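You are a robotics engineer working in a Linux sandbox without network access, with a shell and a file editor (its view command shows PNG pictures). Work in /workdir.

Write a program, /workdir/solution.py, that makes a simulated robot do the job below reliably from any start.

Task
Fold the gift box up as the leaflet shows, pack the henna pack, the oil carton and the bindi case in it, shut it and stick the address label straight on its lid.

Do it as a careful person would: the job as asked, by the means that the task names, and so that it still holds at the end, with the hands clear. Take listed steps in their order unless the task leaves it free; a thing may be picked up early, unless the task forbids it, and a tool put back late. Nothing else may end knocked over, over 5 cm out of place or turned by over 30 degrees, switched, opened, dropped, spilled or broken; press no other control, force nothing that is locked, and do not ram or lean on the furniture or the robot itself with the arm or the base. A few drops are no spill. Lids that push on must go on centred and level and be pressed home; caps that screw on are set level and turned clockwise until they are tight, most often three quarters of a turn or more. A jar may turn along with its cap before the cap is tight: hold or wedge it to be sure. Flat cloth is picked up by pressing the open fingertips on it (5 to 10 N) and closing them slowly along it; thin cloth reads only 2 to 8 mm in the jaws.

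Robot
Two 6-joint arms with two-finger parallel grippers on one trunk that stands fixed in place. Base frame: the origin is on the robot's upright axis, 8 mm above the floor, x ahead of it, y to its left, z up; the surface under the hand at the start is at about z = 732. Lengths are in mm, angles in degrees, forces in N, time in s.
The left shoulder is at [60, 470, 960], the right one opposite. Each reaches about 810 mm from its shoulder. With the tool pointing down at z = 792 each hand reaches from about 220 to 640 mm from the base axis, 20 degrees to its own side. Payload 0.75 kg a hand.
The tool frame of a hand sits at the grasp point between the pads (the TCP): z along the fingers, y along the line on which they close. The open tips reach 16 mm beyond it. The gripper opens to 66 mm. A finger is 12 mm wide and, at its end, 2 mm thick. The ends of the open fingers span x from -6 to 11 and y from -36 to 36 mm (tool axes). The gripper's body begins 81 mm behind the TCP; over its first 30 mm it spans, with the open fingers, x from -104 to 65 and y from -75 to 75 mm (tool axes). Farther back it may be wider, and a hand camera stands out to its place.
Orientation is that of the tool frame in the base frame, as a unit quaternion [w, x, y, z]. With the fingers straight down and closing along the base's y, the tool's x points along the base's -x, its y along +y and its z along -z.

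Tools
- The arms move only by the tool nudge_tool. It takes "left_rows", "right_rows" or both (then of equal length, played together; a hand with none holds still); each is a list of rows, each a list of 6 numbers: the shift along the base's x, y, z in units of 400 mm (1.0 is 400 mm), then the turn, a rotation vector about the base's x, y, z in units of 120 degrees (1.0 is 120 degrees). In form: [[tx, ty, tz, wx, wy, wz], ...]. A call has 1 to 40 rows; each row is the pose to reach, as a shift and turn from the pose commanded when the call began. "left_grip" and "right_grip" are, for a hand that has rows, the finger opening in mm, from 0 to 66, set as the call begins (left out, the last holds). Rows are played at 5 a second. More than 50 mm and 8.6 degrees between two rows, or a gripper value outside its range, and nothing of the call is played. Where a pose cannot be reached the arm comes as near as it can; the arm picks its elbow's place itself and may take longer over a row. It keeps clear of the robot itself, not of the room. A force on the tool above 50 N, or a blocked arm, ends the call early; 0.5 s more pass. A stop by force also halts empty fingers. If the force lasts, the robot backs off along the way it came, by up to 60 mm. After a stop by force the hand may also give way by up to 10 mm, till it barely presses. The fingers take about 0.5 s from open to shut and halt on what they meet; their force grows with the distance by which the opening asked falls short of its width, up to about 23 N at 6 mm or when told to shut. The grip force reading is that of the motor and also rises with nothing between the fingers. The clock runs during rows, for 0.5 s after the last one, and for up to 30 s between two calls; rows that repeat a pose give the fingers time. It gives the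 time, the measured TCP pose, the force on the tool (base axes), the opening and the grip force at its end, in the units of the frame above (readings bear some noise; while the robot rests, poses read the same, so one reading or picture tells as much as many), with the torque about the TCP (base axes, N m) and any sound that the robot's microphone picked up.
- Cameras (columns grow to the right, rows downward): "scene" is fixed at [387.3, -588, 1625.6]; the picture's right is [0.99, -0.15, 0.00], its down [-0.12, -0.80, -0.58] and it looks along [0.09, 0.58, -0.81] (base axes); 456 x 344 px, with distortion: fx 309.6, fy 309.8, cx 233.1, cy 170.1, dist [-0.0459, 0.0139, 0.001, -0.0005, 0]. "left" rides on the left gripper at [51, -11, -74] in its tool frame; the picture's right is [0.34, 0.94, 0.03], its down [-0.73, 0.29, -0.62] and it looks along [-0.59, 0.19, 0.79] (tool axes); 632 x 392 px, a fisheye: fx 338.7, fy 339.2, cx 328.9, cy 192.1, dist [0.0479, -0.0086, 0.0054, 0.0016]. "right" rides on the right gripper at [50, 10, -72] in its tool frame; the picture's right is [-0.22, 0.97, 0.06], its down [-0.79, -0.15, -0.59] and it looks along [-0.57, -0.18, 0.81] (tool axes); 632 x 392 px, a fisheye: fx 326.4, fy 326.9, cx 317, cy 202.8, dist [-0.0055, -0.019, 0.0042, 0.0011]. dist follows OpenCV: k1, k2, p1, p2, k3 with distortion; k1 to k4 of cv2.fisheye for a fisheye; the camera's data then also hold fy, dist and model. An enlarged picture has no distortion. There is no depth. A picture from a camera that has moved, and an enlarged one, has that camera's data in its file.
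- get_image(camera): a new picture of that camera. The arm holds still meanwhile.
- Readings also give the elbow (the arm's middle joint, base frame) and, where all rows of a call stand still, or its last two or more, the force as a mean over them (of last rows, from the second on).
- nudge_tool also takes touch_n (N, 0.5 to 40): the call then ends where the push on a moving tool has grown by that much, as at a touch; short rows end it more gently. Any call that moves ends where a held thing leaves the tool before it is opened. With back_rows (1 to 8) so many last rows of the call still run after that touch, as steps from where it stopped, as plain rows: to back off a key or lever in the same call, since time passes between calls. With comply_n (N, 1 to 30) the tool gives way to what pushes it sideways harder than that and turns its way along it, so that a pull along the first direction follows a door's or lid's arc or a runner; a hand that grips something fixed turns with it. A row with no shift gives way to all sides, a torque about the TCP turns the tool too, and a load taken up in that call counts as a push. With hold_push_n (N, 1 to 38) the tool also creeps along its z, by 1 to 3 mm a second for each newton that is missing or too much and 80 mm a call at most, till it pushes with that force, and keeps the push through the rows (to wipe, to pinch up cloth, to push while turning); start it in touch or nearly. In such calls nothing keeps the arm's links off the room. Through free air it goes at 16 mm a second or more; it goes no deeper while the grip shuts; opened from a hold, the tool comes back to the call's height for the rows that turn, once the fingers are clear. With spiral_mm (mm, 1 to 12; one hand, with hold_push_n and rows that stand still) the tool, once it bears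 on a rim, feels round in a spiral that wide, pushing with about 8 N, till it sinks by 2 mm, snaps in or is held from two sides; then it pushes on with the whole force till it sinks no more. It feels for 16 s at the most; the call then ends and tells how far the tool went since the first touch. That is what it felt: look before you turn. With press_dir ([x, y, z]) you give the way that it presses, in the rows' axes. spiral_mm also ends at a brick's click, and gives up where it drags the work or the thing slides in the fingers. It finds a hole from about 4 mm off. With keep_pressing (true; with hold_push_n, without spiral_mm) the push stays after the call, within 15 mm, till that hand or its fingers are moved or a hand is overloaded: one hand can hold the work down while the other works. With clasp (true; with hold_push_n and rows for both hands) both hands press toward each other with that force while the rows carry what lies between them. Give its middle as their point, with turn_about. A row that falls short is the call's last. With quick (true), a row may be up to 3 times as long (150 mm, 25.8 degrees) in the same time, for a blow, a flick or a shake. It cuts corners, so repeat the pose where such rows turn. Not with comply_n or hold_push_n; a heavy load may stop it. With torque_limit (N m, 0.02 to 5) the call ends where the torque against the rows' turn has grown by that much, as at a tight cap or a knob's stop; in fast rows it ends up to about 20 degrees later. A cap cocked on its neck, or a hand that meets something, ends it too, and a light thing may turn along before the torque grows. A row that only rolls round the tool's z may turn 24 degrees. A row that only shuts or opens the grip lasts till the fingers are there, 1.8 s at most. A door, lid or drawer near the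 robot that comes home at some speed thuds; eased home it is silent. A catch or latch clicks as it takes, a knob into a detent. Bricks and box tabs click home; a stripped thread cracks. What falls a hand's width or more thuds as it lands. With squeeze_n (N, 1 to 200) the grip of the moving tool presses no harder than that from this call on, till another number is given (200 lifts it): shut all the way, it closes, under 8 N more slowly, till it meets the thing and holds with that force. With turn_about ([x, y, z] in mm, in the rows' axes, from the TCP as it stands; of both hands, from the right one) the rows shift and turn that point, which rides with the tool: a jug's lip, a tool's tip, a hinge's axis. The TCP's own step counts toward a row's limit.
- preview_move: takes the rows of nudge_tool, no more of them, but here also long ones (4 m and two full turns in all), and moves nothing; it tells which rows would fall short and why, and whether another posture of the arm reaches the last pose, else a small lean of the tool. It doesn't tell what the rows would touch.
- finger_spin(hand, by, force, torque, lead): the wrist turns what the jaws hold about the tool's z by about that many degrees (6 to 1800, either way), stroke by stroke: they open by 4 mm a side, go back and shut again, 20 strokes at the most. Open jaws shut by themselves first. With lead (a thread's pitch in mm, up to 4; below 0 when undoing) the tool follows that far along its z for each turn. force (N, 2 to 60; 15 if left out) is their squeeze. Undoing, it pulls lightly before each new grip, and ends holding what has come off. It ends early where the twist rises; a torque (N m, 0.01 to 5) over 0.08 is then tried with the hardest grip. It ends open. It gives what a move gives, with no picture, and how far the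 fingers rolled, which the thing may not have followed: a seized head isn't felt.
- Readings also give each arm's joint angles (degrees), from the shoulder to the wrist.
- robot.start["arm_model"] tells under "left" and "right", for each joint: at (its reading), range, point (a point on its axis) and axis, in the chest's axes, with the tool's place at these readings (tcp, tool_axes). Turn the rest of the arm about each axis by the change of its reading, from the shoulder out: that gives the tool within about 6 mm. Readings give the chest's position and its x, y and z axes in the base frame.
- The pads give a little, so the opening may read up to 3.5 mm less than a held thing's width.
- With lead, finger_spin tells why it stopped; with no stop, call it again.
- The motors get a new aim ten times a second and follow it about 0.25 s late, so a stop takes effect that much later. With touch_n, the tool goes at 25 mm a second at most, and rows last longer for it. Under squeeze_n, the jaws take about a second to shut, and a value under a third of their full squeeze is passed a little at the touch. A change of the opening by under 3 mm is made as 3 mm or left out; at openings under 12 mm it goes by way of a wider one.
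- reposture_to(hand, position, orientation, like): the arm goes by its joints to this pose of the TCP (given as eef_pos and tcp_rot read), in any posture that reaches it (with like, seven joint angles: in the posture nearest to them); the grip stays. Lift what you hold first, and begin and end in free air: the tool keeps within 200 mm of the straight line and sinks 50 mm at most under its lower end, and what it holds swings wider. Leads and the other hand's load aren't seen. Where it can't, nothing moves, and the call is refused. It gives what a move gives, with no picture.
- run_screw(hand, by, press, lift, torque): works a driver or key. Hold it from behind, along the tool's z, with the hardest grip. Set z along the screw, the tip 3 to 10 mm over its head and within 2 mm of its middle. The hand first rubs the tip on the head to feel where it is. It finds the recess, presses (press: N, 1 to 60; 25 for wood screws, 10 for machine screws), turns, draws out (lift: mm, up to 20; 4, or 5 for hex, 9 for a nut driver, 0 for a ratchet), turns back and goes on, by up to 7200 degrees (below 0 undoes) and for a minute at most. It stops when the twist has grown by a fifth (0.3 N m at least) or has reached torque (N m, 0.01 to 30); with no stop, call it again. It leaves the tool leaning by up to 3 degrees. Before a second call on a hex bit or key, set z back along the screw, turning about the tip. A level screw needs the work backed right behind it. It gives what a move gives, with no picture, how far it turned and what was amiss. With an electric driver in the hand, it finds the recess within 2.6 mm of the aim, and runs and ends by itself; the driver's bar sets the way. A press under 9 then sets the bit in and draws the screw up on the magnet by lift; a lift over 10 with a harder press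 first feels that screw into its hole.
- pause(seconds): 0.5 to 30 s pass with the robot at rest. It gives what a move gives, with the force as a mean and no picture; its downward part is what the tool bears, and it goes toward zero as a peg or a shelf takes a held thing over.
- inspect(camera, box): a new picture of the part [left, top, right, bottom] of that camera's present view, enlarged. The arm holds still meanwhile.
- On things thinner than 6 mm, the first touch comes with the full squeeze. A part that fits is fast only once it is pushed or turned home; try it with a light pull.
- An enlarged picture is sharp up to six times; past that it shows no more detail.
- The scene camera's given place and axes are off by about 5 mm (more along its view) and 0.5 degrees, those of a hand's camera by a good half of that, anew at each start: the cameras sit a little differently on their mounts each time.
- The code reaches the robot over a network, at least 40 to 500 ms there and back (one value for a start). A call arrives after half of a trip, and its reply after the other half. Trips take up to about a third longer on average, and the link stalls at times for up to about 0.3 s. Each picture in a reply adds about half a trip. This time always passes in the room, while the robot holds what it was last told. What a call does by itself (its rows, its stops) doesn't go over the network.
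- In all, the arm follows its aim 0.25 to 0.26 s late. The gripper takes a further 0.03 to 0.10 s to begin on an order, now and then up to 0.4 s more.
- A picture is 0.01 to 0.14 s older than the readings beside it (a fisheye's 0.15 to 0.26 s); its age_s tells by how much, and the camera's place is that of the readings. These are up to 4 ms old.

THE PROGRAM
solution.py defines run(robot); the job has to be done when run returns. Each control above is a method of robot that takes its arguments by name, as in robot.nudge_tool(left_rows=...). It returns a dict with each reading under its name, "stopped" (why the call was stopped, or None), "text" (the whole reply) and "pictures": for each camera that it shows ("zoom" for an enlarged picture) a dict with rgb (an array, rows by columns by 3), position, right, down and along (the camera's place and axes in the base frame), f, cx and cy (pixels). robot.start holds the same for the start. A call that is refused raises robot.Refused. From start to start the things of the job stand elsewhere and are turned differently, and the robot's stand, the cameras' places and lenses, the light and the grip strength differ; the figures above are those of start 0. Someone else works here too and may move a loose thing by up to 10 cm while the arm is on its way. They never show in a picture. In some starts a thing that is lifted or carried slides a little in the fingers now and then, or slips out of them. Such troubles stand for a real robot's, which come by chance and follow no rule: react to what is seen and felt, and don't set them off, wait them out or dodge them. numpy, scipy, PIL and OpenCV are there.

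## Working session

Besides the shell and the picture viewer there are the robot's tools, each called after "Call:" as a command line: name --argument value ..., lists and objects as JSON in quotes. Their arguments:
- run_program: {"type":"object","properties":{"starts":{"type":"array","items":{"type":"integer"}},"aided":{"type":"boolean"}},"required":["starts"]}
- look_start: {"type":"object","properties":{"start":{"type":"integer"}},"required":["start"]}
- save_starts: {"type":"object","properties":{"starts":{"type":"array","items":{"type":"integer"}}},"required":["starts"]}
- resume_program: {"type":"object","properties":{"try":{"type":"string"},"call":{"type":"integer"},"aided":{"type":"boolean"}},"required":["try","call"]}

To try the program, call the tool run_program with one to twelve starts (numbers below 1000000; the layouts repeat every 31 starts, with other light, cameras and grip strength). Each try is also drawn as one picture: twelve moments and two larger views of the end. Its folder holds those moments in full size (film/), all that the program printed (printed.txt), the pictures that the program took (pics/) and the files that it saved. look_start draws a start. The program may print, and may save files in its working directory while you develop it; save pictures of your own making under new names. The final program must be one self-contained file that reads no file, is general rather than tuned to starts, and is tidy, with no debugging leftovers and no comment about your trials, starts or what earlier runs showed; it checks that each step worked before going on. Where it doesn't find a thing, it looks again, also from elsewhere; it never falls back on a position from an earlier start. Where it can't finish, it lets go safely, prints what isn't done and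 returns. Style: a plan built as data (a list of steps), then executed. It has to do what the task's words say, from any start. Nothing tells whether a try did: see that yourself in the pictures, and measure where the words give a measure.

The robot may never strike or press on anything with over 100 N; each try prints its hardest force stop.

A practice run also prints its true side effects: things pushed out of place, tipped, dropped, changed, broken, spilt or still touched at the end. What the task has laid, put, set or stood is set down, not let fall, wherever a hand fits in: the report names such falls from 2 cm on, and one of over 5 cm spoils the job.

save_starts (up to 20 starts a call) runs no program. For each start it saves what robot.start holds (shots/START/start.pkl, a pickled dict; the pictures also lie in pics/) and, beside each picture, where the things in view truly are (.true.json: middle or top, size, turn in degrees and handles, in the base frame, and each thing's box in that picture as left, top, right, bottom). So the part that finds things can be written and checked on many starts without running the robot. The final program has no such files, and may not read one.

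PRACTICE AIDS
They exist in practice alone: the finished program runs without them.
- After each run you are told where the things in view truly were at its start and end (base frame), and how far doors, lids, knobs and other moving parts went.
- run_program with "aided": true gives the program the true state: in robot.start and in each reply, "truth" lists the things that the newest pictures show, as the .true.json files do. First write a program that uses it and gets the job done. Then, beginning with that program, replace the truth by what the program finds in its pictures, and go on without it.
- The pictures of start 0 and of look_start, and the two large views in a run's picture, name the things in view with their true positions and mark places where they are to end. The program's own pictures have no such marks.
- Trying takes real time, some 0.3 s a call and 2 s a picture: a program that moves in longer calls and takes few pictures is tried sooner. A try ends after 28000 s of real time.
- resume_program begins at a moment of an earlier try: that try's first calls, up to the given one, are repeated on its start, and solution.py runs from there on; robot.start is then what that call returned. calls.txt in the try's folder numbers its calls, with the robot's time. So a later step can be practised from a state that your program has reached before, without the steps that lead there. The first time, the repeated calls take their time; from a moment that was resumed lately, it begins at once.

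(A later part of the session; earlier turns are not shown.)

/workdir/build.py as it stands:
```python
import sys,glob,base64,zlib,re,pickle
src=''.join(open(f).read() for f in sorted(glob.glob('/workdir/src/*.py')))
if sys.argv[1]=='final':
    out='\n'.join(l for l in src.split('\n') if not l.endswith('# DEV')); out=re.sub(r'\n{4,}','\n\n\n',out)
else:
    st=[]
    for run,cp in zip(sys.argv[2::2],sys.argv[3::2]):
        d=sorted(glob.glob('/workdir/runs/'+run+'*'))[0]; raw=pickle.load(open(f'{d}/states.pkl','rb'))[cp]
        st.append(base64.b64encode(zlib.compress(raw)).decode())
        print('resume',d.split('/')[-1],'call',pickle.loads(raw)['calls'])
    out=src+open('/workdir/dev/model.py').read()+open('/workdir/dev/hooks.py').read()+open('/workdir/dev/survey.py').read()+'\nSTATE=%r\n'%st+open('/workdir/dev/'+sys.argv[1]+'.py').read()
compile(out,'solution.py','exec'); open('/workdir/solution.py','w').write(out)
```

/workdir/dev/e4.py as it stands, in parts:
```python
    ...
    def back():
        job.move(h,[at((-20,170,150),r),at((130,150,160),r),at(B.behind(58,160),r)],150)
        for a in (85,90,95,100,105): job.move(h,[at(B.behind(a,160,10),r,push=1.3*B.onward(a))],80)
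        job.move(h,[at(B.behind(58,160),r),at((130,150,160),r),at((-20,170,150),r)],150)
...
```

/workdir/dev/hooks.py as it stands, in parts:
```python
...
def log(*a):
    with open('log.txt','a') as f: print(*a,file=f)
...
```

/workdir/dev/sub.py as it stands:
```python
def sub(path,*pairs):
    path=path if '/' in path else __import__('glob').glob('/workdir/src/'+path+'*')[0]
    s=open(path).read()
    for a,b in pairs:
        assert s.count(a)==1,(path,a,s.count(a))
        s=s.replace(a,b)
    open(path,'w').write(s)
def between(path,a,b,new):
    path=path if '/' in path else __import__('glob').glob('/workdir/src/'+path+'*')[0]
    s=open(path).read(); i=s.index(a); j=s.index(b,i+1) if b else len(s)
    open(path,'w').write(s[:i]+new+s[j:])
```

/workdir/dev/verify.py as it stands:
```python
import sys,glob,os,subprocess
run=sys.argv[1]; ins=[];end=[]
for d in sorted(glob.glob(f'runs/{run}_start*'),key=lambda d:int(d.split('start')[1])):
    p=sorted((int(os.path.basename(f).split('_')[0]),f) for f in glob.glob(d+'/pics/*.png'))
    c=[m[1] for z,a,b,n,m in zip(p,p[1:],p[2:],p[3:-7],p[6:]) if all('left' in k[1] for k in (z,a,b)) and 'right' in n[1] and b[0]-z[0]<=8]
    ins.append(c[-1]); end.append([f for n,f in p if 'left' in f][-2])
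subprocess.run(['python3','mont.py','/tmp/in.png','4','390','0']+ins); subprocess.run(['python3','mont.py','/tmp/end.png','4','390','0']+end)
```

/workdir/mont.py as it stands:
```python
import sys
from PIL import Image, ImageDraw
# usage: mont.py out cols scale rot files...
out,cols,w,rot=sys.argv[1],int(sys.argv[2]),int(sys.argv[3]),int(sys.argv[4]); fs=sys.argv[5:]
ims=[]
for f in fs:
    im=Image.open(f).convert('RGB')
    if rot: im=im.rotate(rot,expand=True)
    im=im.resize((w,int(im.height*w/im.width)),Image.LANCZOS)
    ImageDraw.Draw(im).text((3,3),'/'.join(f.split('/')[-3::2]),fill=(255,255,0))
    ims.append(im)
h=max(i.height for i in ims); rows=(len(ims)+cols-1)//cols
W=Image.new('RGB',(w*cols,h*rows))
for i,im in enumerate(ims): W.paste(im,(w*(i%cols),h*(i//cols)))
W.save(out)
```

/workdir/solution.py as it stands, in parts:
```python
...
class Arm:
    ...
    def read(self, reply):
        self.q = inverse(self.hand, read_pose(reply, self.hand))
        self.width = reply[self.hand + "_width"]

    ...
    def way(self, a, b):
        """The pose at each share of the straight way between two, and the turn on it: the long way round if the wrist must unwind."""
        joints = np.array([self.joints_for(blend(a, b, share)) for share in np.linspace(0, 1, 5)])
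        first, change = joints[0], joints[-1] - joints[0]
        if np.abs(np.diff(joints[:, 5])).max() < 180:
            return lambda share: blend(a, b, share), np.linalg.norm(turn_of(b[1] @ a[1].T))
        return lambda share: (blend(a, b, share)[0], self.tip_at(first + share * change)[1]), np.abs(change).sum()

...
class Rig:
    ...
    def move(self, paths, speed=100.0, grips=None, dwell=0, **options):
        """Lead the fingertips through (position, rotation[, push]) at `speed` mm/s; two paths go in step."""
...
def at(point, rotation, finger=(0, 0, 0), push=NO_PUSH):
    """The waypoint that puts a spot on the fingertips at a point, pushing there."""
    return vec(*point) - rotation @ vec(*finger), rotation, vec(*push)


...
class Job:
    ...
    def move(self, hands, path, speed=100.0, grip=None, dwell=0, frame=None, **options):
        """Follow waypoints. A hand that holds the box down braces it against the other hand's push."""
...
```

```bash
cd /workdir; ls runs/154_start211/pics | grep png | tail -36 | tr '\n' ' '; tail -95 runs/154_start211/calls.txt | awk '{printf "%s:%.1f%s ", $1, $2-p, ($4=="get_image"?"i":($4=="nudge_tool"?"":$4)); p=$2}'; echo; cat src/60_pack*| sed -n 1,175p
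```

```text
396_right.png 417_left.png 418_right.png 420_right.png 454_left.png 455_right.png 457_right.png 466_left.png 467_right.png 470_right.png 475_left.png 476_right.png 478_right.png 481_right.png 484_left.png 487_left.png 490_left.png 493_left.png 497_left.png 500_left.png 506_right.png 516_left.png 517_right.png 519_right.png 522_right.png 526_left.png 529_left.png 532_left.png 535_left.png 538_left.png 541_left.png 547_right.png 558_left.png 559_right.png 561_right.png 564_left.png 423:947.9i 424:3.5 425:0.2i 426:3.4 427:3.6 428:0.2i 429:5.0 430:0.9 431:0.3i 432:4.7 433:0.9 434:0.2i 435:3.5 436:0.9 437:0.3i 438:4.6 439:1.0 440:0.2i 441:5.1 442:0.9 443:0.2i 444:3.7 445:1.3 446:0.3i 447:1.3 448:1.5 449:3.6 450:1.5 451:5.4 452:0.2i 453:1.3 454:3.6 455:2.1 456:1.7 457:1.8 458:2.7 459:1.5 460:1.7 461:1.3 462:0.3i 463:0.3i 464:3.5 465:0.2i 466:3.3 467:3.2 468:0.3i 469:5.3 470:0.9 471:0.3i 472:4.7 473:0.9 474:0.2i 475:3.5 476:1.0 477:0.2i 478:4.7 479:0.9 480:0.3i 481:3.5 482:0.9 483:0.2i 484:5.1 485:1.3 486:0.2i 487:1.4 488:1.6 489:3.5 490:1.5 491:2.7 492:0.2i 493:1.3 494:3.8 495:2.2 496:1.7 497:1.7 498:3.0 499:1.5 500:1.6 501:1.3 502:0.2i 503:0.3i 504:3.5 505:0.2i 506:3.3 507:4.6 508:0.2i 509:3.4 510:5.4 511:1.1 512:1.8 513:1.1 514:1.2 515:1.7 516:5.8 517:5.8 

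    # ------------------------------------------------------------ packing

    def way_in(self, slot, along, width=30):
        """Waypoints that bring a gift to its slot, tilted so that the hand clears the walls and the open lid."""
        x, y, roll, tilt, slide = slot
        r = attitude(tilt, 0, roll) @ ry(along) if roll == -90 else attitude(8, tilt, roll)
        low = vec(x, y, CARD + 4 + GRASP_HEIGHT + width / 2 * abs(sin(tilt)))
        descent = (70, slide), (35, slide), (12, 0), (0, 0), (0, slide)
        return ([at(point, attitude(15, 0, roll) @ ry(along * (roll == -90))) for point in ((-30, 185, 100), (-25, 60, 100))]
                + [at(low - distance * r[:, 2] + (shift, 0, 0), r) for distance, shift in descent])

    def best_grasp(self, gift, slot):
        """The most upright fingertip pose that takes a gift by its long sides, and its lean along the gift."""
        arm, obstacles, found = self.arms["left"], self.obstacles(), []
        leans = [along for along in ((0, -8, 8, -16, 16) if slot[2] == -90 else (8, 0, 16))
                 if all(arm.reaches(self.placed("left", waypoint)[:2]) for waypoint in self.way_in(slot, along))]
        for turn, along, across in itertools.product((0, 180), leans, (0, -6, 6, -12, 12, -18, 18)):
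            rotation = gift.pose[1] @ rz(turn) @ rx(across) @ ry(along) @ DOWN
            position = gift.pose[0] + (GRASP_HEIGHT - gift.size[2] / 2 + abs(sin(across)) * gift.size[1] / 2) * UP
            way = [(position + z * UP, rotation) for z in (0, 40, 80)]
            if all(arm.reaches(pose, 2) for pose in way):
                cramped = max(0, 10 - min(clearance(pose, obstacles) for pose in way))
                twisted = abs(arm.joints_for(way[0])[5] + 60)
                found.append((abs(along - leans[0]) + 2 * abs(across) + 3 * cramped + twisted / 40, way[0], along))
        if not found:
            raise Failed(f"the {gift.name} is out of reach")
        return min(found, key=lambda entry: entry[0])[1:]

    def approach(self, name, slot):
        """Bring the open fingers over a gift; if it is no longer under them, find it anew."""
        gift = self.find(name)
        for _ in range(3):
            if self.in_box(name):
                raise Failed(f"the {name} lies in the box already")
            (position, rotation), along = self.best_grasp(gift, slot)
            self.travel("left", (position, rotation), 90)
            self.rig.move({"left": [(position + 40 * UP, rotation)]}, 120, dwell=1)
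            if still_there(self.rig.look("left"), gift):
                break
            before, gift = gift, self.find(name)
            if np.linalg.norm(before.pose[0] - gift.pose[0]) < 4:
                self.travel("left", (position, rotation), 90)
                break
        return gift, (position, rotation), along

    def in_box(self, name):
        return name in self.things and np.all(np.abs(apply(invert(self.box), self.things[name].pose[0])[:2]) < (52, 88))

    def holds(self, gift):
        return gift.size[1] - 7 < self.arms["left"].width < gift.size[1] + 13

    def check_hold(self, gift):
        if not self.holds(gift):
            del self.things[gift.name]
            raise Failed(f"the {gift.name} slipped out of the fingers")

    def watch_box(self):
        """Set the right hand's camera on the box; gives a test of whether the box is still where it was."""
        self.move("right", [at((-15, 270, 150), attitude(10, 28, -90))], 150, grip=66, dwell=1)
        view = self.rig.look("right")
        state = refine_box([view], self.box, self.angles, [])
        edges = Edges(view, *state)
        shown = edges.evidence(*state) > 0

        def unmoved():
            edges.view = self.rig.look("right")
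            log('  watch %.0f of %d' % (edges.evidence(*state)[shown].sum(), shown.sum()))  # DEV
            return edges.evidence(*state)[shown].sum() >= 0

        return unmoved

    def pack(self, name, slot):
        box_unmoved = self.watch_box()
        gift, (position, rotation), along = self.approach(name, slot)
        above = position + 80 * UP, rotation
        self.rig.move({"left": [(position + 30 * UP, rotation)]}, 100, {"left": min(66, max(gift.size[1], USUAL_SIZES[name][1]) + 21)}, 1)
        self.rig.move({"left": [(position, rotation)]}, 50, dwell=1)
        self.rig.move({"left": [(position, rotation)]}, grips={"left": 0}, dwell=6, squeeze_n=GENTLE_GRIP)
        if not self.holds(gift):
            raise Failed(f"the fingers missed the {name}")
        try:
            self.rig.move({"left": [above]})
            self.check_hold(gift)
            self.put(gift, slot, along, box_unmoved)
        except Failed:
            if self.holds(gift) and name in self.things:
                self.travel("left", above, 90, load=gift.size[0])
                self.rig.move({"left": [above, (position + 2 * UP, rotation)]}, 60)
            raise

    def put(self, gift, slot, along, box_unmoved):
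        arm = self.arms["left"]
        width = arm.width + 1
        way = self.way_in(slot, along, width)
        self.travel("left", self.placed("left", way[0]), 90, load=gift.size[0])
        if not box_unmoved():
            raise Failed("the box has moved")
        for path, speed in ((way[:1], 100), (way[1:4], 100), (way[4:], 40)):
            self.move("left", path, speed, dwell=1)
            self.check_hold(gift)
            if np.linalg.norm(arm.tip[0] - arm.goal[0]) > 12:
                self.move("left", way[3::-1], 60)
                raise Failed(f"something is in the {gift.name}'s way")
        self.rig.grip("left", np.hypot(width, gift.size[2]) + 2.5, squeeze_n=200)
        del self.things[gift.name]
        self.laid_in.add(gift.name)
        self.move("left", way[3:4], 40)
        self.move("left", way[2::-1], 140)

    def colour_map(self, view, name):
        """Where over the box's floor a gift's colour shows, at the height of its top."""
        tops = apply(self.box, FLOOR_GRID.reshape(-1, 3) + (CARD + USUAL_SIZES[name][2]) * UP)
        card = apply(self.box, list(itertools.product((50,), range(-60, 61, 10), range(40, 111, 10))))
        return sample(tinted(view, name, card), view.project(tops)).reshape(FLOOR_GRID.shape[:2]) > 0.5

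    def packed(self, name):
        """Whether two of three signs say so: a gift was let go in the box, its colour shows there, it is not found elsewhere."""
        areas, size = [self.colour_map(view, name).sum() for view in self.survey({})], USUAL_SIZES[name]
        log('  packed', name, vec(*areas) / size[0] / size[1])  # DEV
        signs = [name in self.laid_in or self.in_box(name), max(areas) > 0.25 * size[0] * size[1]]
        self.laid_in.discard(name)
        if sum(signs) == 1:
            with contextlib.suppress(Failed):
                self.find(name)
            signs.append(name not in self.things or self.in_box(name))
            self.rest("left")
        return sum(signs) == 2

    def oil_patch(self):
        """The x and y of the points that the packed oil carton covers, mirrored as for the right hand."""
        shown = self.colour_map(self.survey({}, "right")[2], OIL)
        patches, _ = ndi.label(ndi.binary_opening(ndi.binary_fill_holes(shown), np.ones((5, 5))))
        largest = 1 + np.argmax(np.bincount(patches.ravel(), minlength=2)[1:])
        return (FLOOR_GRID[patches == largest] @ MIRROR["right"]).T[:2]

    def clear_wing(self):
        """If the oil carton lies where the lid's wing comes down, take it by its sides and set it farther in."""
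        x, y = self.oil_patch()
        log('  oil', y.min(initial=99), y.max(initial=0), x.max(initial=-99), len(x))  # DEV
        if np.all(y < WING_FACE):
            return
        middle = y.max() - USUAL_SIZES[OIL][0] / 2
        back = np.max(x[np.abs(y - middle) < 8], initial=-5)
        way_down, way_up = (self.way_in((back - 14.5, place, -90, 11, 0), 0, 40) for place in (middle, 30))
        self.move("right", way_down[:4], 100, grip=34, dwell=1)
        self.move("right", way_down[4:], 40, dwell=1)
        self.move("right", way_down[-1:], grip=0, dwell=6, squeeze_n=GENTLE_GRIP)
        self.move("right", way_down[4:5] + way_up[4:], 25, dwell=1)
        self.rig.grip("right", 35, squeeze_n=200)
        self.move("right", way_up[3:4], 40)
        self.move("right", way_up[2::-1], 140)

    def wing_has_room(self):
        return np.all(self.oil_patch()[1] < WING_FACE + 2)

    # ------------------------------------------------------------ shutting

    def lid_crease(self, point, flat, lid=None):
        pose = panel_poses(self.angles if lid is None else dict(self.angles, lid=lid))["lid"]
        return Hinge(apply(pose, vec(*point, CARD / 2)), pose[1] @ vec(*flat, 0), pose[1] @ UP), pose[1] @ ry(90)

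    def twist(self, starts, hinge, r, radius, angle):
        """Take a free panel, which stands at its start angle, in each hand at once; then bend them over in turn."""
        def spot(a, back=0.0):
            return at(hinge.behind(a, radius, 0), matrix_of(a * np.cross(hinge.flat, hinge.square)) @ r, (2, 0, back - 6))

        for hand, start in starts.items():
            self.move(hand, [spot(start, 50)], 140, grip=40)
            self.move(hand, [spot(start)], 80)
        self.rig.move({hand: [self.arms[hand].goal] for hand in starts}, grips=dict.fromkeys(starts, 0), dwell=4)
        if not all(0.7 < self.arms[hand].width < 6 for hand in starts):
            raise Failed("the fingers missed the card")
        held = {}
        for hand, start in starts.items():
```

```bash
cd /workdir && P=runs/154_start211/pics; python3 mont.py /tmp/m.png 4 480 0 $P/493_left.png $P/497_left.png $P/500_left.png $P/506_right.png $P/516_left.png $P/519_right.png $P/522_right.png $P/541_left.png $P/547_right.png $P/558_left.png $P/561_right.png $P/564_left.png
```

```text
(no output)
```

View /tmp/m.png

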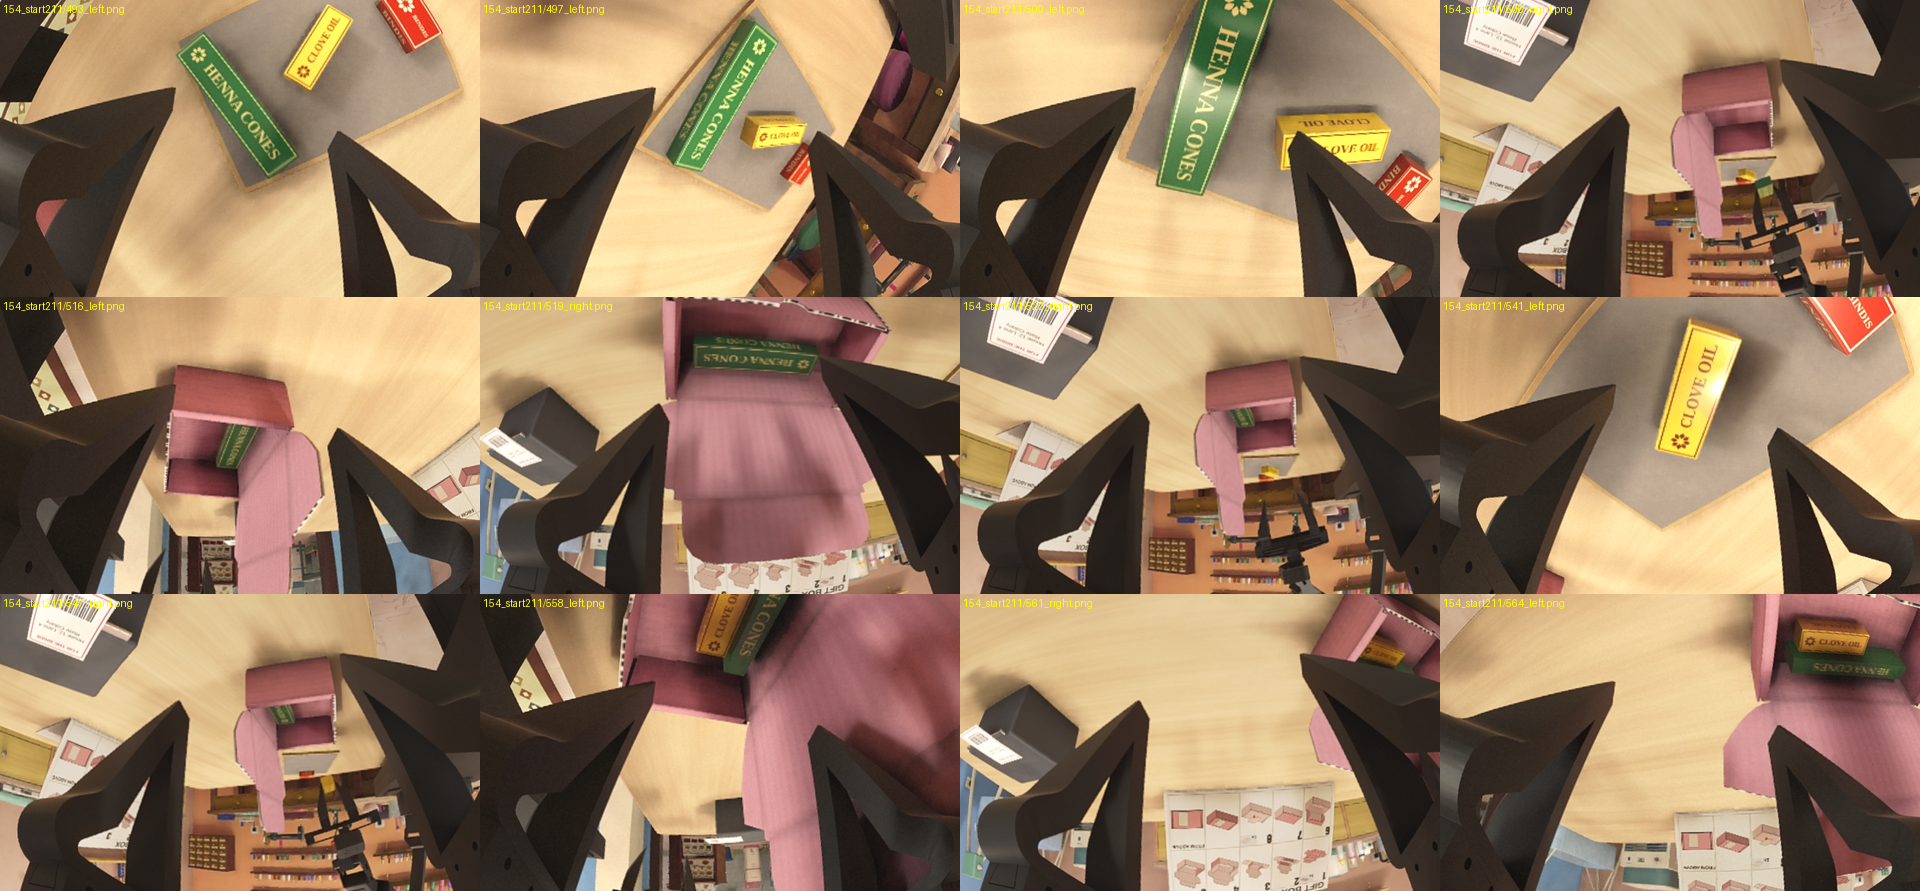

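```bash
cd /workdir; grep -n "^USUAL_SIZES" -A2 src/*.py; cat > dev/wedge.py <<'E'
import numpy as np, cv2
from scipy.spatial.transform import Rotation as R
FIX=False
def run(robot):
    s=robot.start; w,x,y,z=s['left_tcp_rot']; out=-R.from_quat([x,y,z,w]).as_matrix()[:,2]; width=s['left_width']+1; T={}; n=[0]
    def look(tag,o):
        p=robot.get_image(camera='right'); T.update({t['name']:t for t in p['truth']}); n[0]+=1
        cv2.imwrite('s%02d_%s.png'%(n[0],tag),np.asarray(p['pictures']['right']['rgb'],np.uint8)[::-1,::-1,::-1][60:360,100:420])
        print(tag,'w',o['left_width'],'z',o['left_eef_pos'][2],{k:T[k]['centre'] for k in('gift box','henna pack','oil carton') if k in T})
    def rise(d):
        k=int(np.ceil(d/8)); return robot.nudge_tool(left_rows=[[*(out*(d*i/k)/400),0,0,0] for i in range(1,k+1)])
    def grip(g,**k): return robot.nudge_tool(left_rows=[[0]*6]*4,left_grip=float(g),**k)
    T.update({t['name']:t for t in s.get('truth') or []}); look('held',s); print({k:T[k].get('size') for k in('henna pack','oil carton') if k in T})
    look('open',grip(np.hypot(width,T['oil carton']['size'][2] if 'oil carton' in T else 22)+2.5,squeeze_n=200))
    look('up20',rise(23))
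    if FIX: look('narrow',grip(width))
    look('up35',rise(15))
    look('up70',rise(35))
E
cp dev/wedge.py solution.py; python3 dev/verify.py 154
```

```text
src/38_things.py:7:USUAL_SIZES = {HENNA: vec(124, 29, 17), OIL: vec(69, 23, 22), BINDI: vec(48, 39, 16), BOARD: vec(226, 145, 8), LABEL: vec(78, 55, 0.2)}
src/38_things.py-8-CORNERS = np.array(list(itertools.product((-0.5, 0.5), repeat=3)))
src/38_things.py-9-
```

Call:
resume_program --try "154_start211" --call 495 --aided true

```text
start 211: the program ran to its end; ended at 1095 s after 9 calls; force stops 0; side effects: bk cones is still touched; bk box front is still touched; bk box lid is still touched; picture: runs/155_start211/film.png
truly, at the start (base frame, mm): gift box middle [395.0, 28.0, 737.0], turned -70.0 degrees; henna pack middle [385.0, 317.0, 752.0], turned 1.0 degrees; gift box inside top [399.0, 29.0, 739.0], turned -70.0 degrees; oil carton middle [388.0, 394.0, 754.0], turned 112.0 degrees; bindi case middle [410.0, 483.0, 751.0], turned -5.0 degrees; address label middle [478.0, -308.0, 811.0], turned -66.0 degrees; gift board middle [397.0, 401.0, 739.0], turned 169.0 degrees; gift box left inner wall middle [335.0, 191.0, 737.0], turned to -0.0 degrees (shut 90.0, open 0.0); gift box left wall top middle [345.0, 164.0, 737.0], turned to -0.0 degrees (shut 90.0, open 0.0); gift box front wall middle [322.0, 1.0, 737.0], turned to 0.0 degrees (shut 90.0, open 0.0); gift box left outer wall middle [355.0, 136.0, 737.0], turned to -0.0 degrees (shut 90.0, open 0.0); gift box right front ear middle [360.0, -99.0, 737.0], turned to -0.0 degrees (shut 90.0, open 0.0); gift box left back ear middle [430.0, 155.0, 737.0], turned to 0.0 degrees (shut 90.0, open 0.0); gift box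 left front ear middle [286.0, 102.0, 737.0], turned to -0.0 degrees (shut 90.0, open 0.0); gift box right outer wall middle [435.0, -80.0, 737.0], turned to -0.0 degrees (shut 90.0, open 0.0); gift box left lid wing middle [508.0, 172.0, 737.0], turned to 0.0 degrees (shut 90.0, open 0.0)
truly, at the end (base frame, mm): gift box middle [347.0, -6.0, 789.0], turned -90.0 degrees; henna pack middle [382.0, -9.0, 797.0], turned -90.0 degrees; gift box inside top [351.0, -6.0, 790.0], turned -90.0 degrees; oil carton middle [349.0, -40.0, 800.0], turned 89.0 degrees; bindi case middle [408.0, 483.0, 751.0], turned -5.0 degrees; address label middle [478.0, -308.0, 811.0], turned -66.0 degrees; gift box right inner wall middle [349.0, -88.0, 816.0], turned to 96.5 degrees (shut 90.0, open 0.0); gift box right outer wall middle [349.0, -95.0, 814.0], turned to 89.5 degrees (shut 90.0, open 0.0); gift box front wall middle [298.0, -6.0, 820.0], turned to 88.8 degrees (shut 90.0, open 0.0); gift box right wall top middle [352.0, -92.0, 841.0], turned to 82.6 degrees (shut 90.0, open 0.0); gift box right front ear middle [319.0, -92.0, 816.0], turned to 89.4 degrees (shut 90.0, open 0.0); gift box back wall middle [401.0, -7.0, 810.0], turned to 88.6 degrees (shut 90.0, open 0.0); gift box right back ear middle [378.0, -92.0, 810.0], turned to 89.4 degrees (shut 90.0, open 0.0); gift box lid middle [409.0, -8.0, 886.0], turned to 2.2 degrees (shut 90.0, open 0.0); gift box left inner wall middle [350.0, 75.0, 817.0], turned to 85.1 degrees (shut 90.0, open 0.0); gift box right lid wing middle [411.0, -104.0, 885.0], turned to -8.2 degrees (shut 90.0, open 0.0)
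truly, parts that move: gift box left inner wall turns from 90 (shut) to 0 (open) degrees: -0 at the start, -0.1 to 111 on the way, 85.1 at the end; gift box left wall top turns from 90 (shut) to 0 (open) degrees: -0 at the start, -0.1 to 98.9 on the way, 94.2 at the end; gift box front wall turns from 90 (shut) to 0 (open) degrees: 0 at the start, 0 to 138.8 on the way, 88.8 at the end; gift box left outer wall turns from 90 (shut) to 0 (open) degrees: -0 at the start, -0.1 to 90.5 on the way, 89.5 at the end; gift box right front ear turns from 90 (shut) to 0 (open) degrees: -0 at the start, -8.6 to 161.9 on the way, 89.4 at the end; gift box left back ear turns from 90 (shut) to 0 (open) degrees: 0 at the start, -1.3 to 158.1 on the way, 89.4 at the end; gift box left front ear turns from 90 (shut) to 0 (open) degrees: -0 at the start, -8.6 to 156.5 on the way, 89.4 at the end; gift box right outer wall turns from 90 (shut) to 0 (open) degrees: -0 at the start, -0.1 to 92.7 on the way, 89.5 at the end
held w 22.8 z 764.4 {'gift box': [365.0, -9.0, 741.0], 'henna pack': [397.0, -13.0, 749.0], 'oil carton': [364.0, -43.0, 758.0]}
{'henna pack': [125.0, 30.0, 17.0], 'oil carton': [67.0, 23.0, 21.0]}
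open w 33.0 z 764.2 {'gift box': [363.0, -9.0, 740.0], 'henna pack': [398.0, -13.0, 748.0], 'oil carton': [364.0, -43.0, 752.0]}
up20 w 33.1 z 772.1 {'gift box': [358.0, -7.0, 745.0], 'henna pack': [393.0, -10.0, 753.0], 'oil carton': [360.0, -40.0, 757.0]}
up35 w 33.1 z 786.4 {'gift box': [355.0, -7.0, 759.0], 'henna pack': [390.0, -10.0, 767.0], 'oil carton': [357.0, -40.0, 771.0]}
up70 w 33.1 z 815.7 {'gift box': [347.0, -6.0, 789.0], 'henna pack': [382.0, -9.0, 797.0], 'oil carton': [349.0, -40.0, 800.0]}
```

```bash
cd /workdir; sed -i 's/^FIX=.*/FIX=True/; s/rise(23)/rise(33)/' dev/wedge.py; cp dev/wedge.py solution.py
```

```text
(no output)
```

Call:
resume_program --try "154_start211" --call 495 --aided true

```text
start 211: the program ran to its end; ended at 1098 s after 11 calls; force stops 0; side effects: bk box flap is still touched; picture: runs/156_start211/film.png
truly, at the start (base frame, mm): gift box middle [395.0, 28.0, 737.0], turned -70.0 degrees; henna pack middle [385.0, 317.0, 752.0], turned 1.0 degrees; gift box inside top [399.0, 29.0, 739.0], turned -70.0 degrees; oil carton middle [388.0, 394.0, 754.0], turned 112.0 degrees; bindi case middle [410.0, 483.0, 751.0], turned -5.0 degrees; address label middle [478.0, -308.0, 811.0], turned -66.0 degrees; gift board middle [397.0, 401.0, 739.0], turned 169.0 degrees; gift box left inner wall middle [335.0, 191.0, 737.0], turned to -0.0 degrees (shut 90.0, open 0.0); gift box left wall top middle [345.0, 164.0, 737.0], turned to -0.0 degrees (shut 90.0, open 0.0); gift box front wall middle [322.0, 1.0, 737.0], turned to 0.0 degrees (shut 90.0, open 0.0); gift box left outer wall middle [355.0, 136.0, 737.0], turned to -0.0 degrees (shut 90.0, open 0.0); gift box right front ear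 middle [360.0, -99.0, 737.0], turned to -0.0 degrees (shut 90.0, open 0.0); gift box left back ear middle [430.0, 155.0, 737.0], turned to 0.0 degrees (shut 90.0, open 0.0); gift box left front ear middle [286.0, 102.0, 737.0], turned to -0.0 degrees (shut 90.0, open 0.0); gift box right outer wall middle [435.0, -80.0, 737.0], turned to -0.0 degrees (shut 90.0, open 0.0); gift box left lid wing middle [508.0, 172.0, 737.0], turned to 0.0 degrees (shut 90.0, open 0.0)
truly, at the end (base frame, mm): gift box middle [355.0, -7.0, 739.0], turned -90.0 degrees; henna pack middle [390.0, -10.0, 748.0], turned -90.0 degrees; gift box inside top [359.0, -7.0, 740.0], turned -90.0 degrees; oil carton middle [357.0, -40.0, 750.0], turned 89.0 degrees; bindi case middle [408.0, 483.0, 751.0], turned -5.0 degrees; address label middle [478.0, -308.0, 811.0], turned -66.0 degrees; gift box right wall top middle [357.0, -92.0, 792.0], turned to 82.6 degrees (shut 90.0, open 0.0); gift box lid middle [409.0, -7.0, 840.0], turned to 3.6 degrees (shut 90.0, open 0.0); gift box right inner wall middle [356.0, -88.0, 767.0], turned to 96.5 degrees (shut 90.0, open 0.0); gift box front wall middle [304.0, -7.0, 767.0], turned to 89.3 degrees (shut 90.0, open 0.0); gift box right outer wall middle [356.0, -95.0, 765.0], turned to 89.5 degrees (shut 90.0, open 0.0); gift box right lid wing middle [412.0, -103.0, 841.0], turned to -8.2 degrees (shut 90.0, open 0.0); gift box back wall middle [408.0, -7.0, 764.0], turned to 88.8 degrees (shut 90.0, open 0.0); gift box tuck flap middle [408.0, -7.0, 913.0], turned to -0.2 degrees (shut 90.0, open 0.0); gift box left wall top middle [357.0, 78.0, 791.0], turned to 94.1 degrees (shut 90.0, open 0.0); gift box left inner wall middle [356.0,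 74.0, 766.0], turned to 85.1 degrees (shut 90.0, open 0.0)
truly, parts that move: gift box left inner wall turns from 90 (shut) to 0 (open) degrees: -0 at the start, -0 to 85.1 on the way, 85.1 at the end; gift box left wall top turns from 90 (shut) to 0 (open) degrees: -0 at the start, -0 to 94.2 on the way, 94.1 at the end; gift box front wall turns from 90 (shut) to 0 (open) degrees: 0 at the start, 0 to 89.4 on the way, 89.3 at the end; gift box left outer wall turns from 90 (shut) to 0 (open) degrees: -0 at the start, -0 to 89.5 on the way, 89.5 at the end; gift box right front ear turns from 90 (shut) to 0 (open) degrees: -0 at the start, -0 to -0 on the way, -0 at the end; gift box left back ear turns from 90 (shut) to 0 (open) degrees: 0 at the start, 0 to 0 on the way, 0 at the end; gift box left front ear turns from 90 (shut) to 0 (open) degrees: -0 at the start, -0 to -0 on the way, -0 at the end; gift box right outer wall turns from 90 (shut) to 0 (open) degrees: -0 at the start, -0 to 89.5 on the way, 89.5 at the end
held w 22.8 z 764.4 {'gift box': [365.0, -9.0, 741.0], 'henna pack': [397.0, -13.0, 749.0], 'oil carton': [364.0, -43.0, 758.0]}
{'henna pack': [125.0, 30.0, 17.0], 'oil carton': [67.0, 23.0, 21.0]}
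open w 33.0 z 764.2 {'gift box': [363.0, -9.0, 740.0], 'henna pack': [398.0, -13.0, 748.0], 'oil carton': [365.0, -43.0, 752.0]}
up20 w 33.1 z 779.8 {'gift box': [356.0, -7.0, 754.0], 'henna pack': [391.0, -10.0, 762.0], 'oil carton': [358.0, -40.0, 765.0]}
narrow w 24.1 z 783.3 {'gift box': [356.0, -7.0, 742.0], 'henna pack': [391.0, -10.0, 749.0], 'oil carton': [358.0, -40.0, 753.0]}
up35 w 24.1 z 795.0 {'gift box': [356.0, -7.0, 740.0], 'henna pack': [390.0, -10.0, 748.0], 'oil carton': [358.0, -40.0, 752.0]}
up70 w 24.1 z 827.2 {'gift box': [355.0, -7.0, 739.0], 'henna pack': [390.0, -10.0, 748.0], 'oil carton': [357.0, -40.0, 750.0]}
```

```bash
cd /workdir; python3 mont.py /tmp/m.png 6 320 0 runs/155*/s0*.png runs/155*/s05*.png runs/156*/s0*.png
```

```text
(no output)
```

View /tmp/m.png

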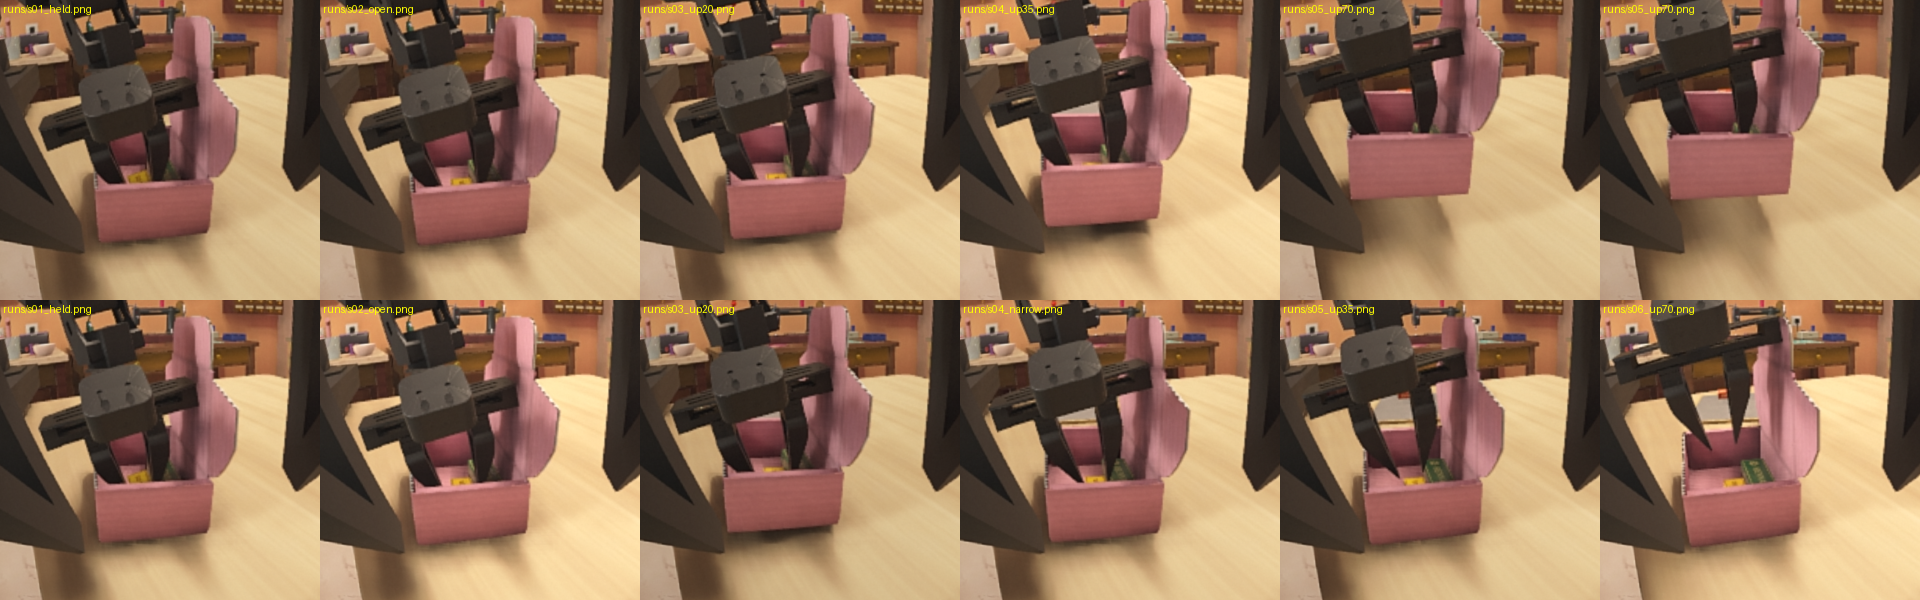

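```bash
cd /workdir && python3 - <<'E'
exec(open('/workdir/dev/sub.py').read())
sub('60',('''        self.rig.grip("left", np.hypot(width, gift.size[2]) + 2.5, squeeze_n=200)
        del self.things[gift.name]
        self.laid_in.add(gift.name)
        self.move("left", way[3:4], 40)
        self.move("left", way[2::-1], 140)
''','''        del self.things[gift.name]
        self.laid_in.add(gift.name)
        self.release("left", way, np.hypot(width, gift.size[2]) + 2.5)

    def release(self, hand, way, opening):
        """Open at the end of a way in, and go back. Just above the gift the fingers narrow, lest they wedge and lift the box."""
        (low, r, _), width = way[-1], self.arms[hand].width + 1
        self.rig.grip(hand, opening, squeeze_n=200)
        self.move(hand, [at(low - 17 * r[:, 2], r)], 40)
        self.rig.grip(hand, width)
        self.move(hand, way[3:4], 40)
        self.move(hand, way[2::-1], 140)
'''),('''        self.rig.grip("right", 35, squeeze_n=200)
        self.move("right", way_up[3:4], 40)
        self.move("right", way_up[2::-1], 140)
''','''        self.release("right", way_up, 35)
'''))
E
grep -n "def release" src/*.py; python3 build.py final && diff solution.py dev/solution_154.py | grep -c '^[<>]'; awk 'length>140' solution.py | wc -l; cp solution.py dev/solution_157.py
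```

```text
src/60_pack.py:109:    def release(self, hand, way, opening):
17
0
```

View /tmp/in.png

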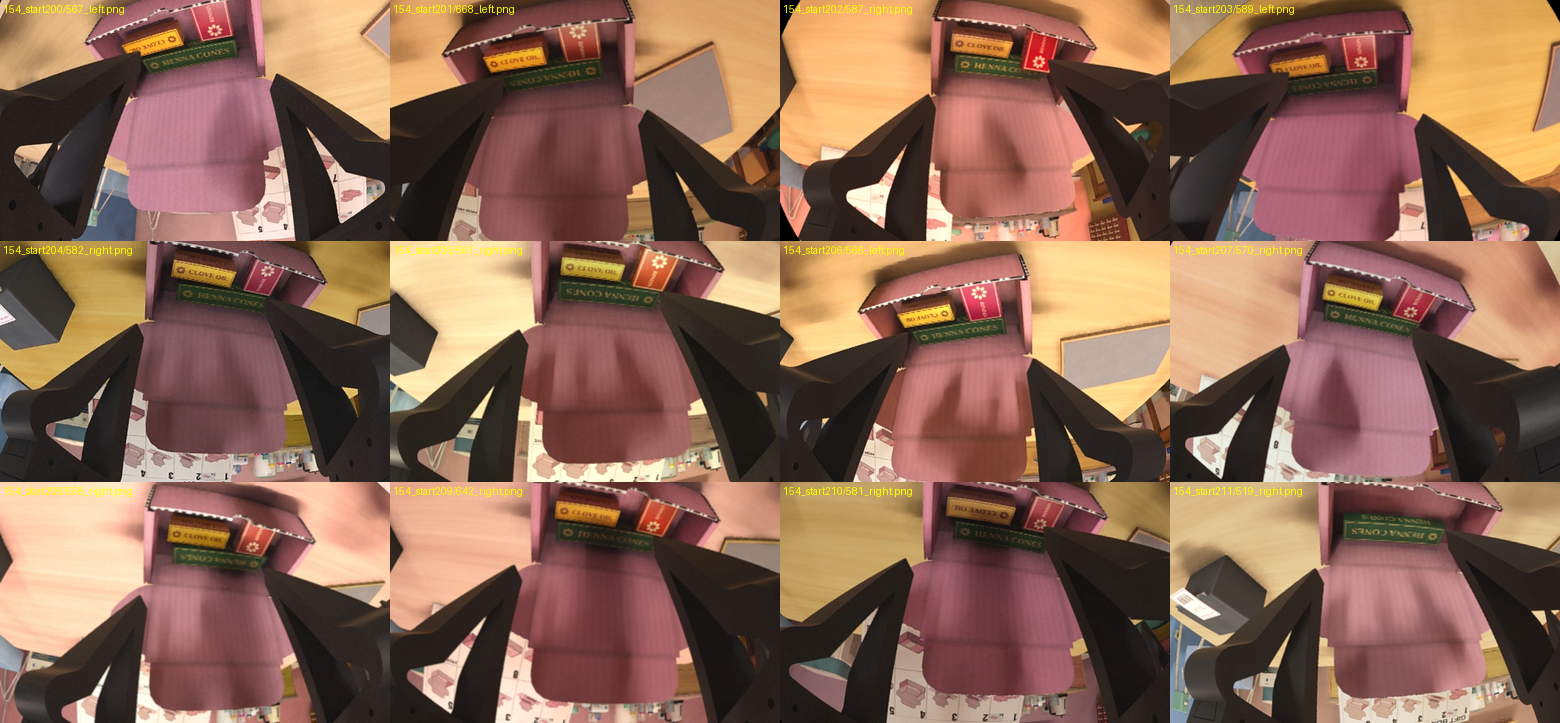

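```bash
cd /workdir && sed -i 's/way\[-1\], self.arms\[hand\].width + 1$/way[-1], self.arms[hand].width + 2.5/' src/60_pack.py && python3 build.py final && cp solution.py dev/solution_157.py && grep -n "width + 2.5$" solution.py; sed -i 's/grip(width))/grip(width+2))/' dev/wedge.py; cp dev/wedge.py solution.py
```

```text
1691:        (low, r, _), width = way[-1], self.arms[hand].width + 2.5
```

Call:
resume_program --try "154_start211" --call 495 --aided true

```text
start 211: the program ran to its end; ended at 1097 s after 11 calls; force stops 0; side effects: bk box flap is still touched; picture: runs/157_start211/film.png
truly, at the start (base frame, mm): gift box middle [395.0, 28.0, 737.0], turned -70.0 degrees; henna pack middle [385.0, 317.0, 752.0], turned 1.0 degrees; gift box inside top [399.0, 29.0, 739.0], turned -70.0 degrees; oil carton middle [388.0, 394.0, 754.0], turned 112.0 degrees; bindi case middle [410.0, 483.0, 751.0], turned -5.0 degrees; address label middle [478.0, -308.0, 811.0], turned -66.0 degrees; gift board middle [397.0, 401.0, 739.0], turned 169.0 degrees; gift box left inner wall middle [335.0, 191.0, 737.0], turned to -0.0 degrees (shut 90.0, open 0.0); gift box left wall top middle [345.0, 164.0, 737.0], turned to -0.0 degrees (shut 90.0, open 0.0); gift box front wall middle [322.0, 1.0, 737.0], turned to 0.0 degrees (shut 90.0, open 0.0); gift box left outer wall middle [355.0, 136.0, 737.0], turned to -0.0 degrees (shut 90.0, open 0.0); gift box right front ear middle [360.0, -99.0, 737.0], turned to -0.0 degrees (shut 90.0, open 0.0); gift box left back ear middle [430.0, 155.0, 737.0], turned to 0.0 degrees (shut 90.0, open 0.0); gift box left front ear middle [286.0, 102.0, 737.0], turned to -0.0 degrees (shut 90.0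, open 0.0); gift box right outer wall middle [435.0, -80.0, 737.0], turned to -0.0 degrees (shut 90.0, open 0.0); gift box left lid wing middle [508.0, 172.0, 737.0], turned to 0.0 degrees (shut 90.0, open 0.0)
truly, at the end (base frame, mm): gift box middle [355.0, -7.0, 739.0], turned -90.0 degrees; henna pack middle [390.0, -10.0, 748.0], turned -90.0 degrees; gift box inside top [359.0, -7.0, 740.0], turned -90.0 degrees; oil carton middle [357.0, -40.0, 750.0], turned 89.0 degrees; bindi case middle [408.0, 483.0, 751.0], turned -5.0 degrees; address label middle [478.0, -308.0, 811.0], turned -66.0 degrees; gift box right wall top middle [357.0, -92.0, 792.0], turned to 82.6 degrees (shut 90.0, open 0.0); gift box lid middle [409.0, -7.0, 840.0], turned to 3.6 degrees (shut 90.0, open 0.0); gift box right inner wall middle [356.0, -88.0, 767.0], turned to 96.5 degrees (shut 90.0, open 0.0); gift box front wall middle [304.0, -7.0, 767.0], turned to 89.3 degrees (shut 90.0, open 0.0); gift box right outer wall middle [356.0, -95.0, 765.0], turned to 89.5 degrees (shut 90.0, open 0.0); gift box right lid wing middle [411.0, -103.0, 841.0], turned to -8.2 degrees (shut 90.0, open 0.0); gift box back wall middle [408.0, -7.0, 764.0], turned to 88.8 degrees (shut 90.0, open 0.0); gift box tuck flap middle [408.0, -7.0, 913.0], turned to -0.2 degrees (shut 90.0, open 0.0); gift box left wall top middle [357.0, 78.0, 792.0], turned to 94.1 degrees (shut 90.0, open 0.0); gift box left inner wall middle [356.0, 74.0, 766.0], turned to 85.1 degrees (shut 90.0, open 0.0)
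truly, parts that move: gift box left inner wall turns from 90 (shut) to 0 (open) degrees: -0 at the start, -0 to 85.1 on the way, 85.1 at the end; gift box left wall top turns from 90 (shut) to 0 (open) degrees: -0 at the start, -0 to 94.2 on the way, 94.1 at the end; gift box front wall turns from 90 (shut) to 0 (open) degrees: 0 at the start, 0 to 89.4 on the way, 89.3 at the end; gift box left outer wall turns from 90 (shut) to 0 (open) degrees: -0 at the start, -0 to 89.5 on the way, 89.5 at the end; gift box right front ear turns from 90 (shut) to 0 (open) degrees: -0 at the start, -0 to -0 on the way, -0 at the end; gift box left back ear turns from 90 (shut) to 0 (open) degrees: 0 at the start, 0 to 0 on the way, 0 at the end; gift box left front ear turns from 90 (shut) to 0 (open) degrees: -0 at the start, -0 to -0 on the way, -0 at the end; gift box right outer wall turns from 90 (shut) to 0 (open) degrees: -0 at the start, -0 to 89.5 on the way, 89.5 at the end
held w 22.8 z 764.4 {'gift box': [365.0, -9.0, 741.0], 'henna pack': [397.0, -13.0, 749.0], 'oil carton': [364.0, -43.0, 758.0]}
{'henna pack': [125.0, 30.0, 17.0], 'oil carton': [67.0, 23.0, 21.0]}
open w 33.0 z 764.2 {'gift box': [363.0, -9.0, 740.0], 'henna pack': [398.0, -13.0, 748.0], 'oil carton': [364.0, -43.0, 752.0]}
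up20 w 33.1 z 781.8 {'gift box': [356.0, -7.0, 755.0], 'henna pack': [391.0, -10.0, 763.0], 'oil carton': [358.0, -40.0, 766.0]}
narrow w 26.1 z 781.8 {'gift box': [355.0, -7.0, 742.0], 'henna pack': [391.0, -10.0, 749.0], 'oil carton': [358.0, -40.0, 754.0]}
up35 w 26.1 z 794.7 {'gift box': [355.0, -7.0, 740.0], 'henna pack': [390.0, -10.0, 748.0], 'oil carton': [357.0, -40.0, 752.0]}
up70 w 26.1 z 827.1 {'gift box': [355.0, -7.0, 739.0], 'henna pack': [390.0, -10.0, 748.0], 'oil carton': [357.0, -40.0, 750.0]}
```

```bash
cd /workdir && cp dev/solution_157.py solution.py
```

```text
(no output)
```

```bash
cd /workdir && python3 build.py final && cmp solution.py dev/solution_157.py && echo same && grep -c "DEV\|log(" solution.py; ls -d runs/15[5-9]*; sed -n 1672,1698p solution.py
```

```text
same
4
runs/155_start211
runs/156_start211
runs/157_start211
    def put(self, gift, slot, along, box_unmoved):
        arm = self.arms["left"]
        width = arm.width + 1
        way = self.way_in(slot, along, width)
        self.travel("left", self.placed("left", way[0]), 90, load=gift.size[0])
        if not box_unmoved():
            raise Failed("the box has moved")
        for path, speed in ((way[:1], 100), (way[1:4], 100), (way[4:], 40)):
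            self.move("left", path, speed, dwell=1)
            self.check_hold(gift)
            if np.linalg.norm(arm.tip[0] - arm.goal[0]) > 12:
                self.move("left", way[3::-1], 60)
                raise Failed(f"something is in the {gift.name}'s way")
        del self.things[gift.name]
        self.laid_in.add(gift.name)
        self.release("left", way, np.hypot(width, gift.size[2]) + 2.5)

    def release(self, hand, way, opening):
        """Open at the end of a way in, and go back. Just above the gift the fingers narrow, lest they wedge and lift the box."""
        (low, r, _), width = way[-1], self.arms[hand].width + 2.5
        self.rig.grip(hand, opening, squeeze_n=200)
        self.move(hand, [at(low - 17 * r[:, 2], r)], 40)
        self.rig.grip(hand, width)
        self.move(hand, way[3:4], 40)
        self.move(hand, way[2::-1], 140)

    def colour_map(self, view, name):
```

```bash
cd /workdir && grep -n "DEV\|log(" solution.py | cut -c1-120
```

```text
461:        pink = np.log(self.smooth() + 12) @ np.float32([0.3, -1, 0.7])
468:        tint = np.log(self.smooth() + 12) @ np.float32([[1, 0], [-1, -1], [0, 1]])
753:    levels = np.log(view.smooth() + 12)
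770:    levels = np.where(view.fingers, np.nan, np.moveaxis(np.log(view.smooth() + 12), -1, 0))
```

Call:
run_program --starts '[212,213,214,215,216,217,218,219,220,221,222,223]'

```text
start 212: the simulator could not run this start; take another

start 213: the simulator could not run this start; take another

start 214: the simulator could not run this start; take another

start 215: the simulator could not run this start; take another

start 216: the simulator could not run this start; take another

start 217: the simulator could not run this start; take another

start 218: the simulator could not run this start; take another

start 219: the simulator could not run this start; take another

start 220: the simulator could not run this start; take another

start 221: the simulator could not run this start; take another

start 222: the simulator could not run this start; take another

start 223: the simulator could not run this start; take another
```

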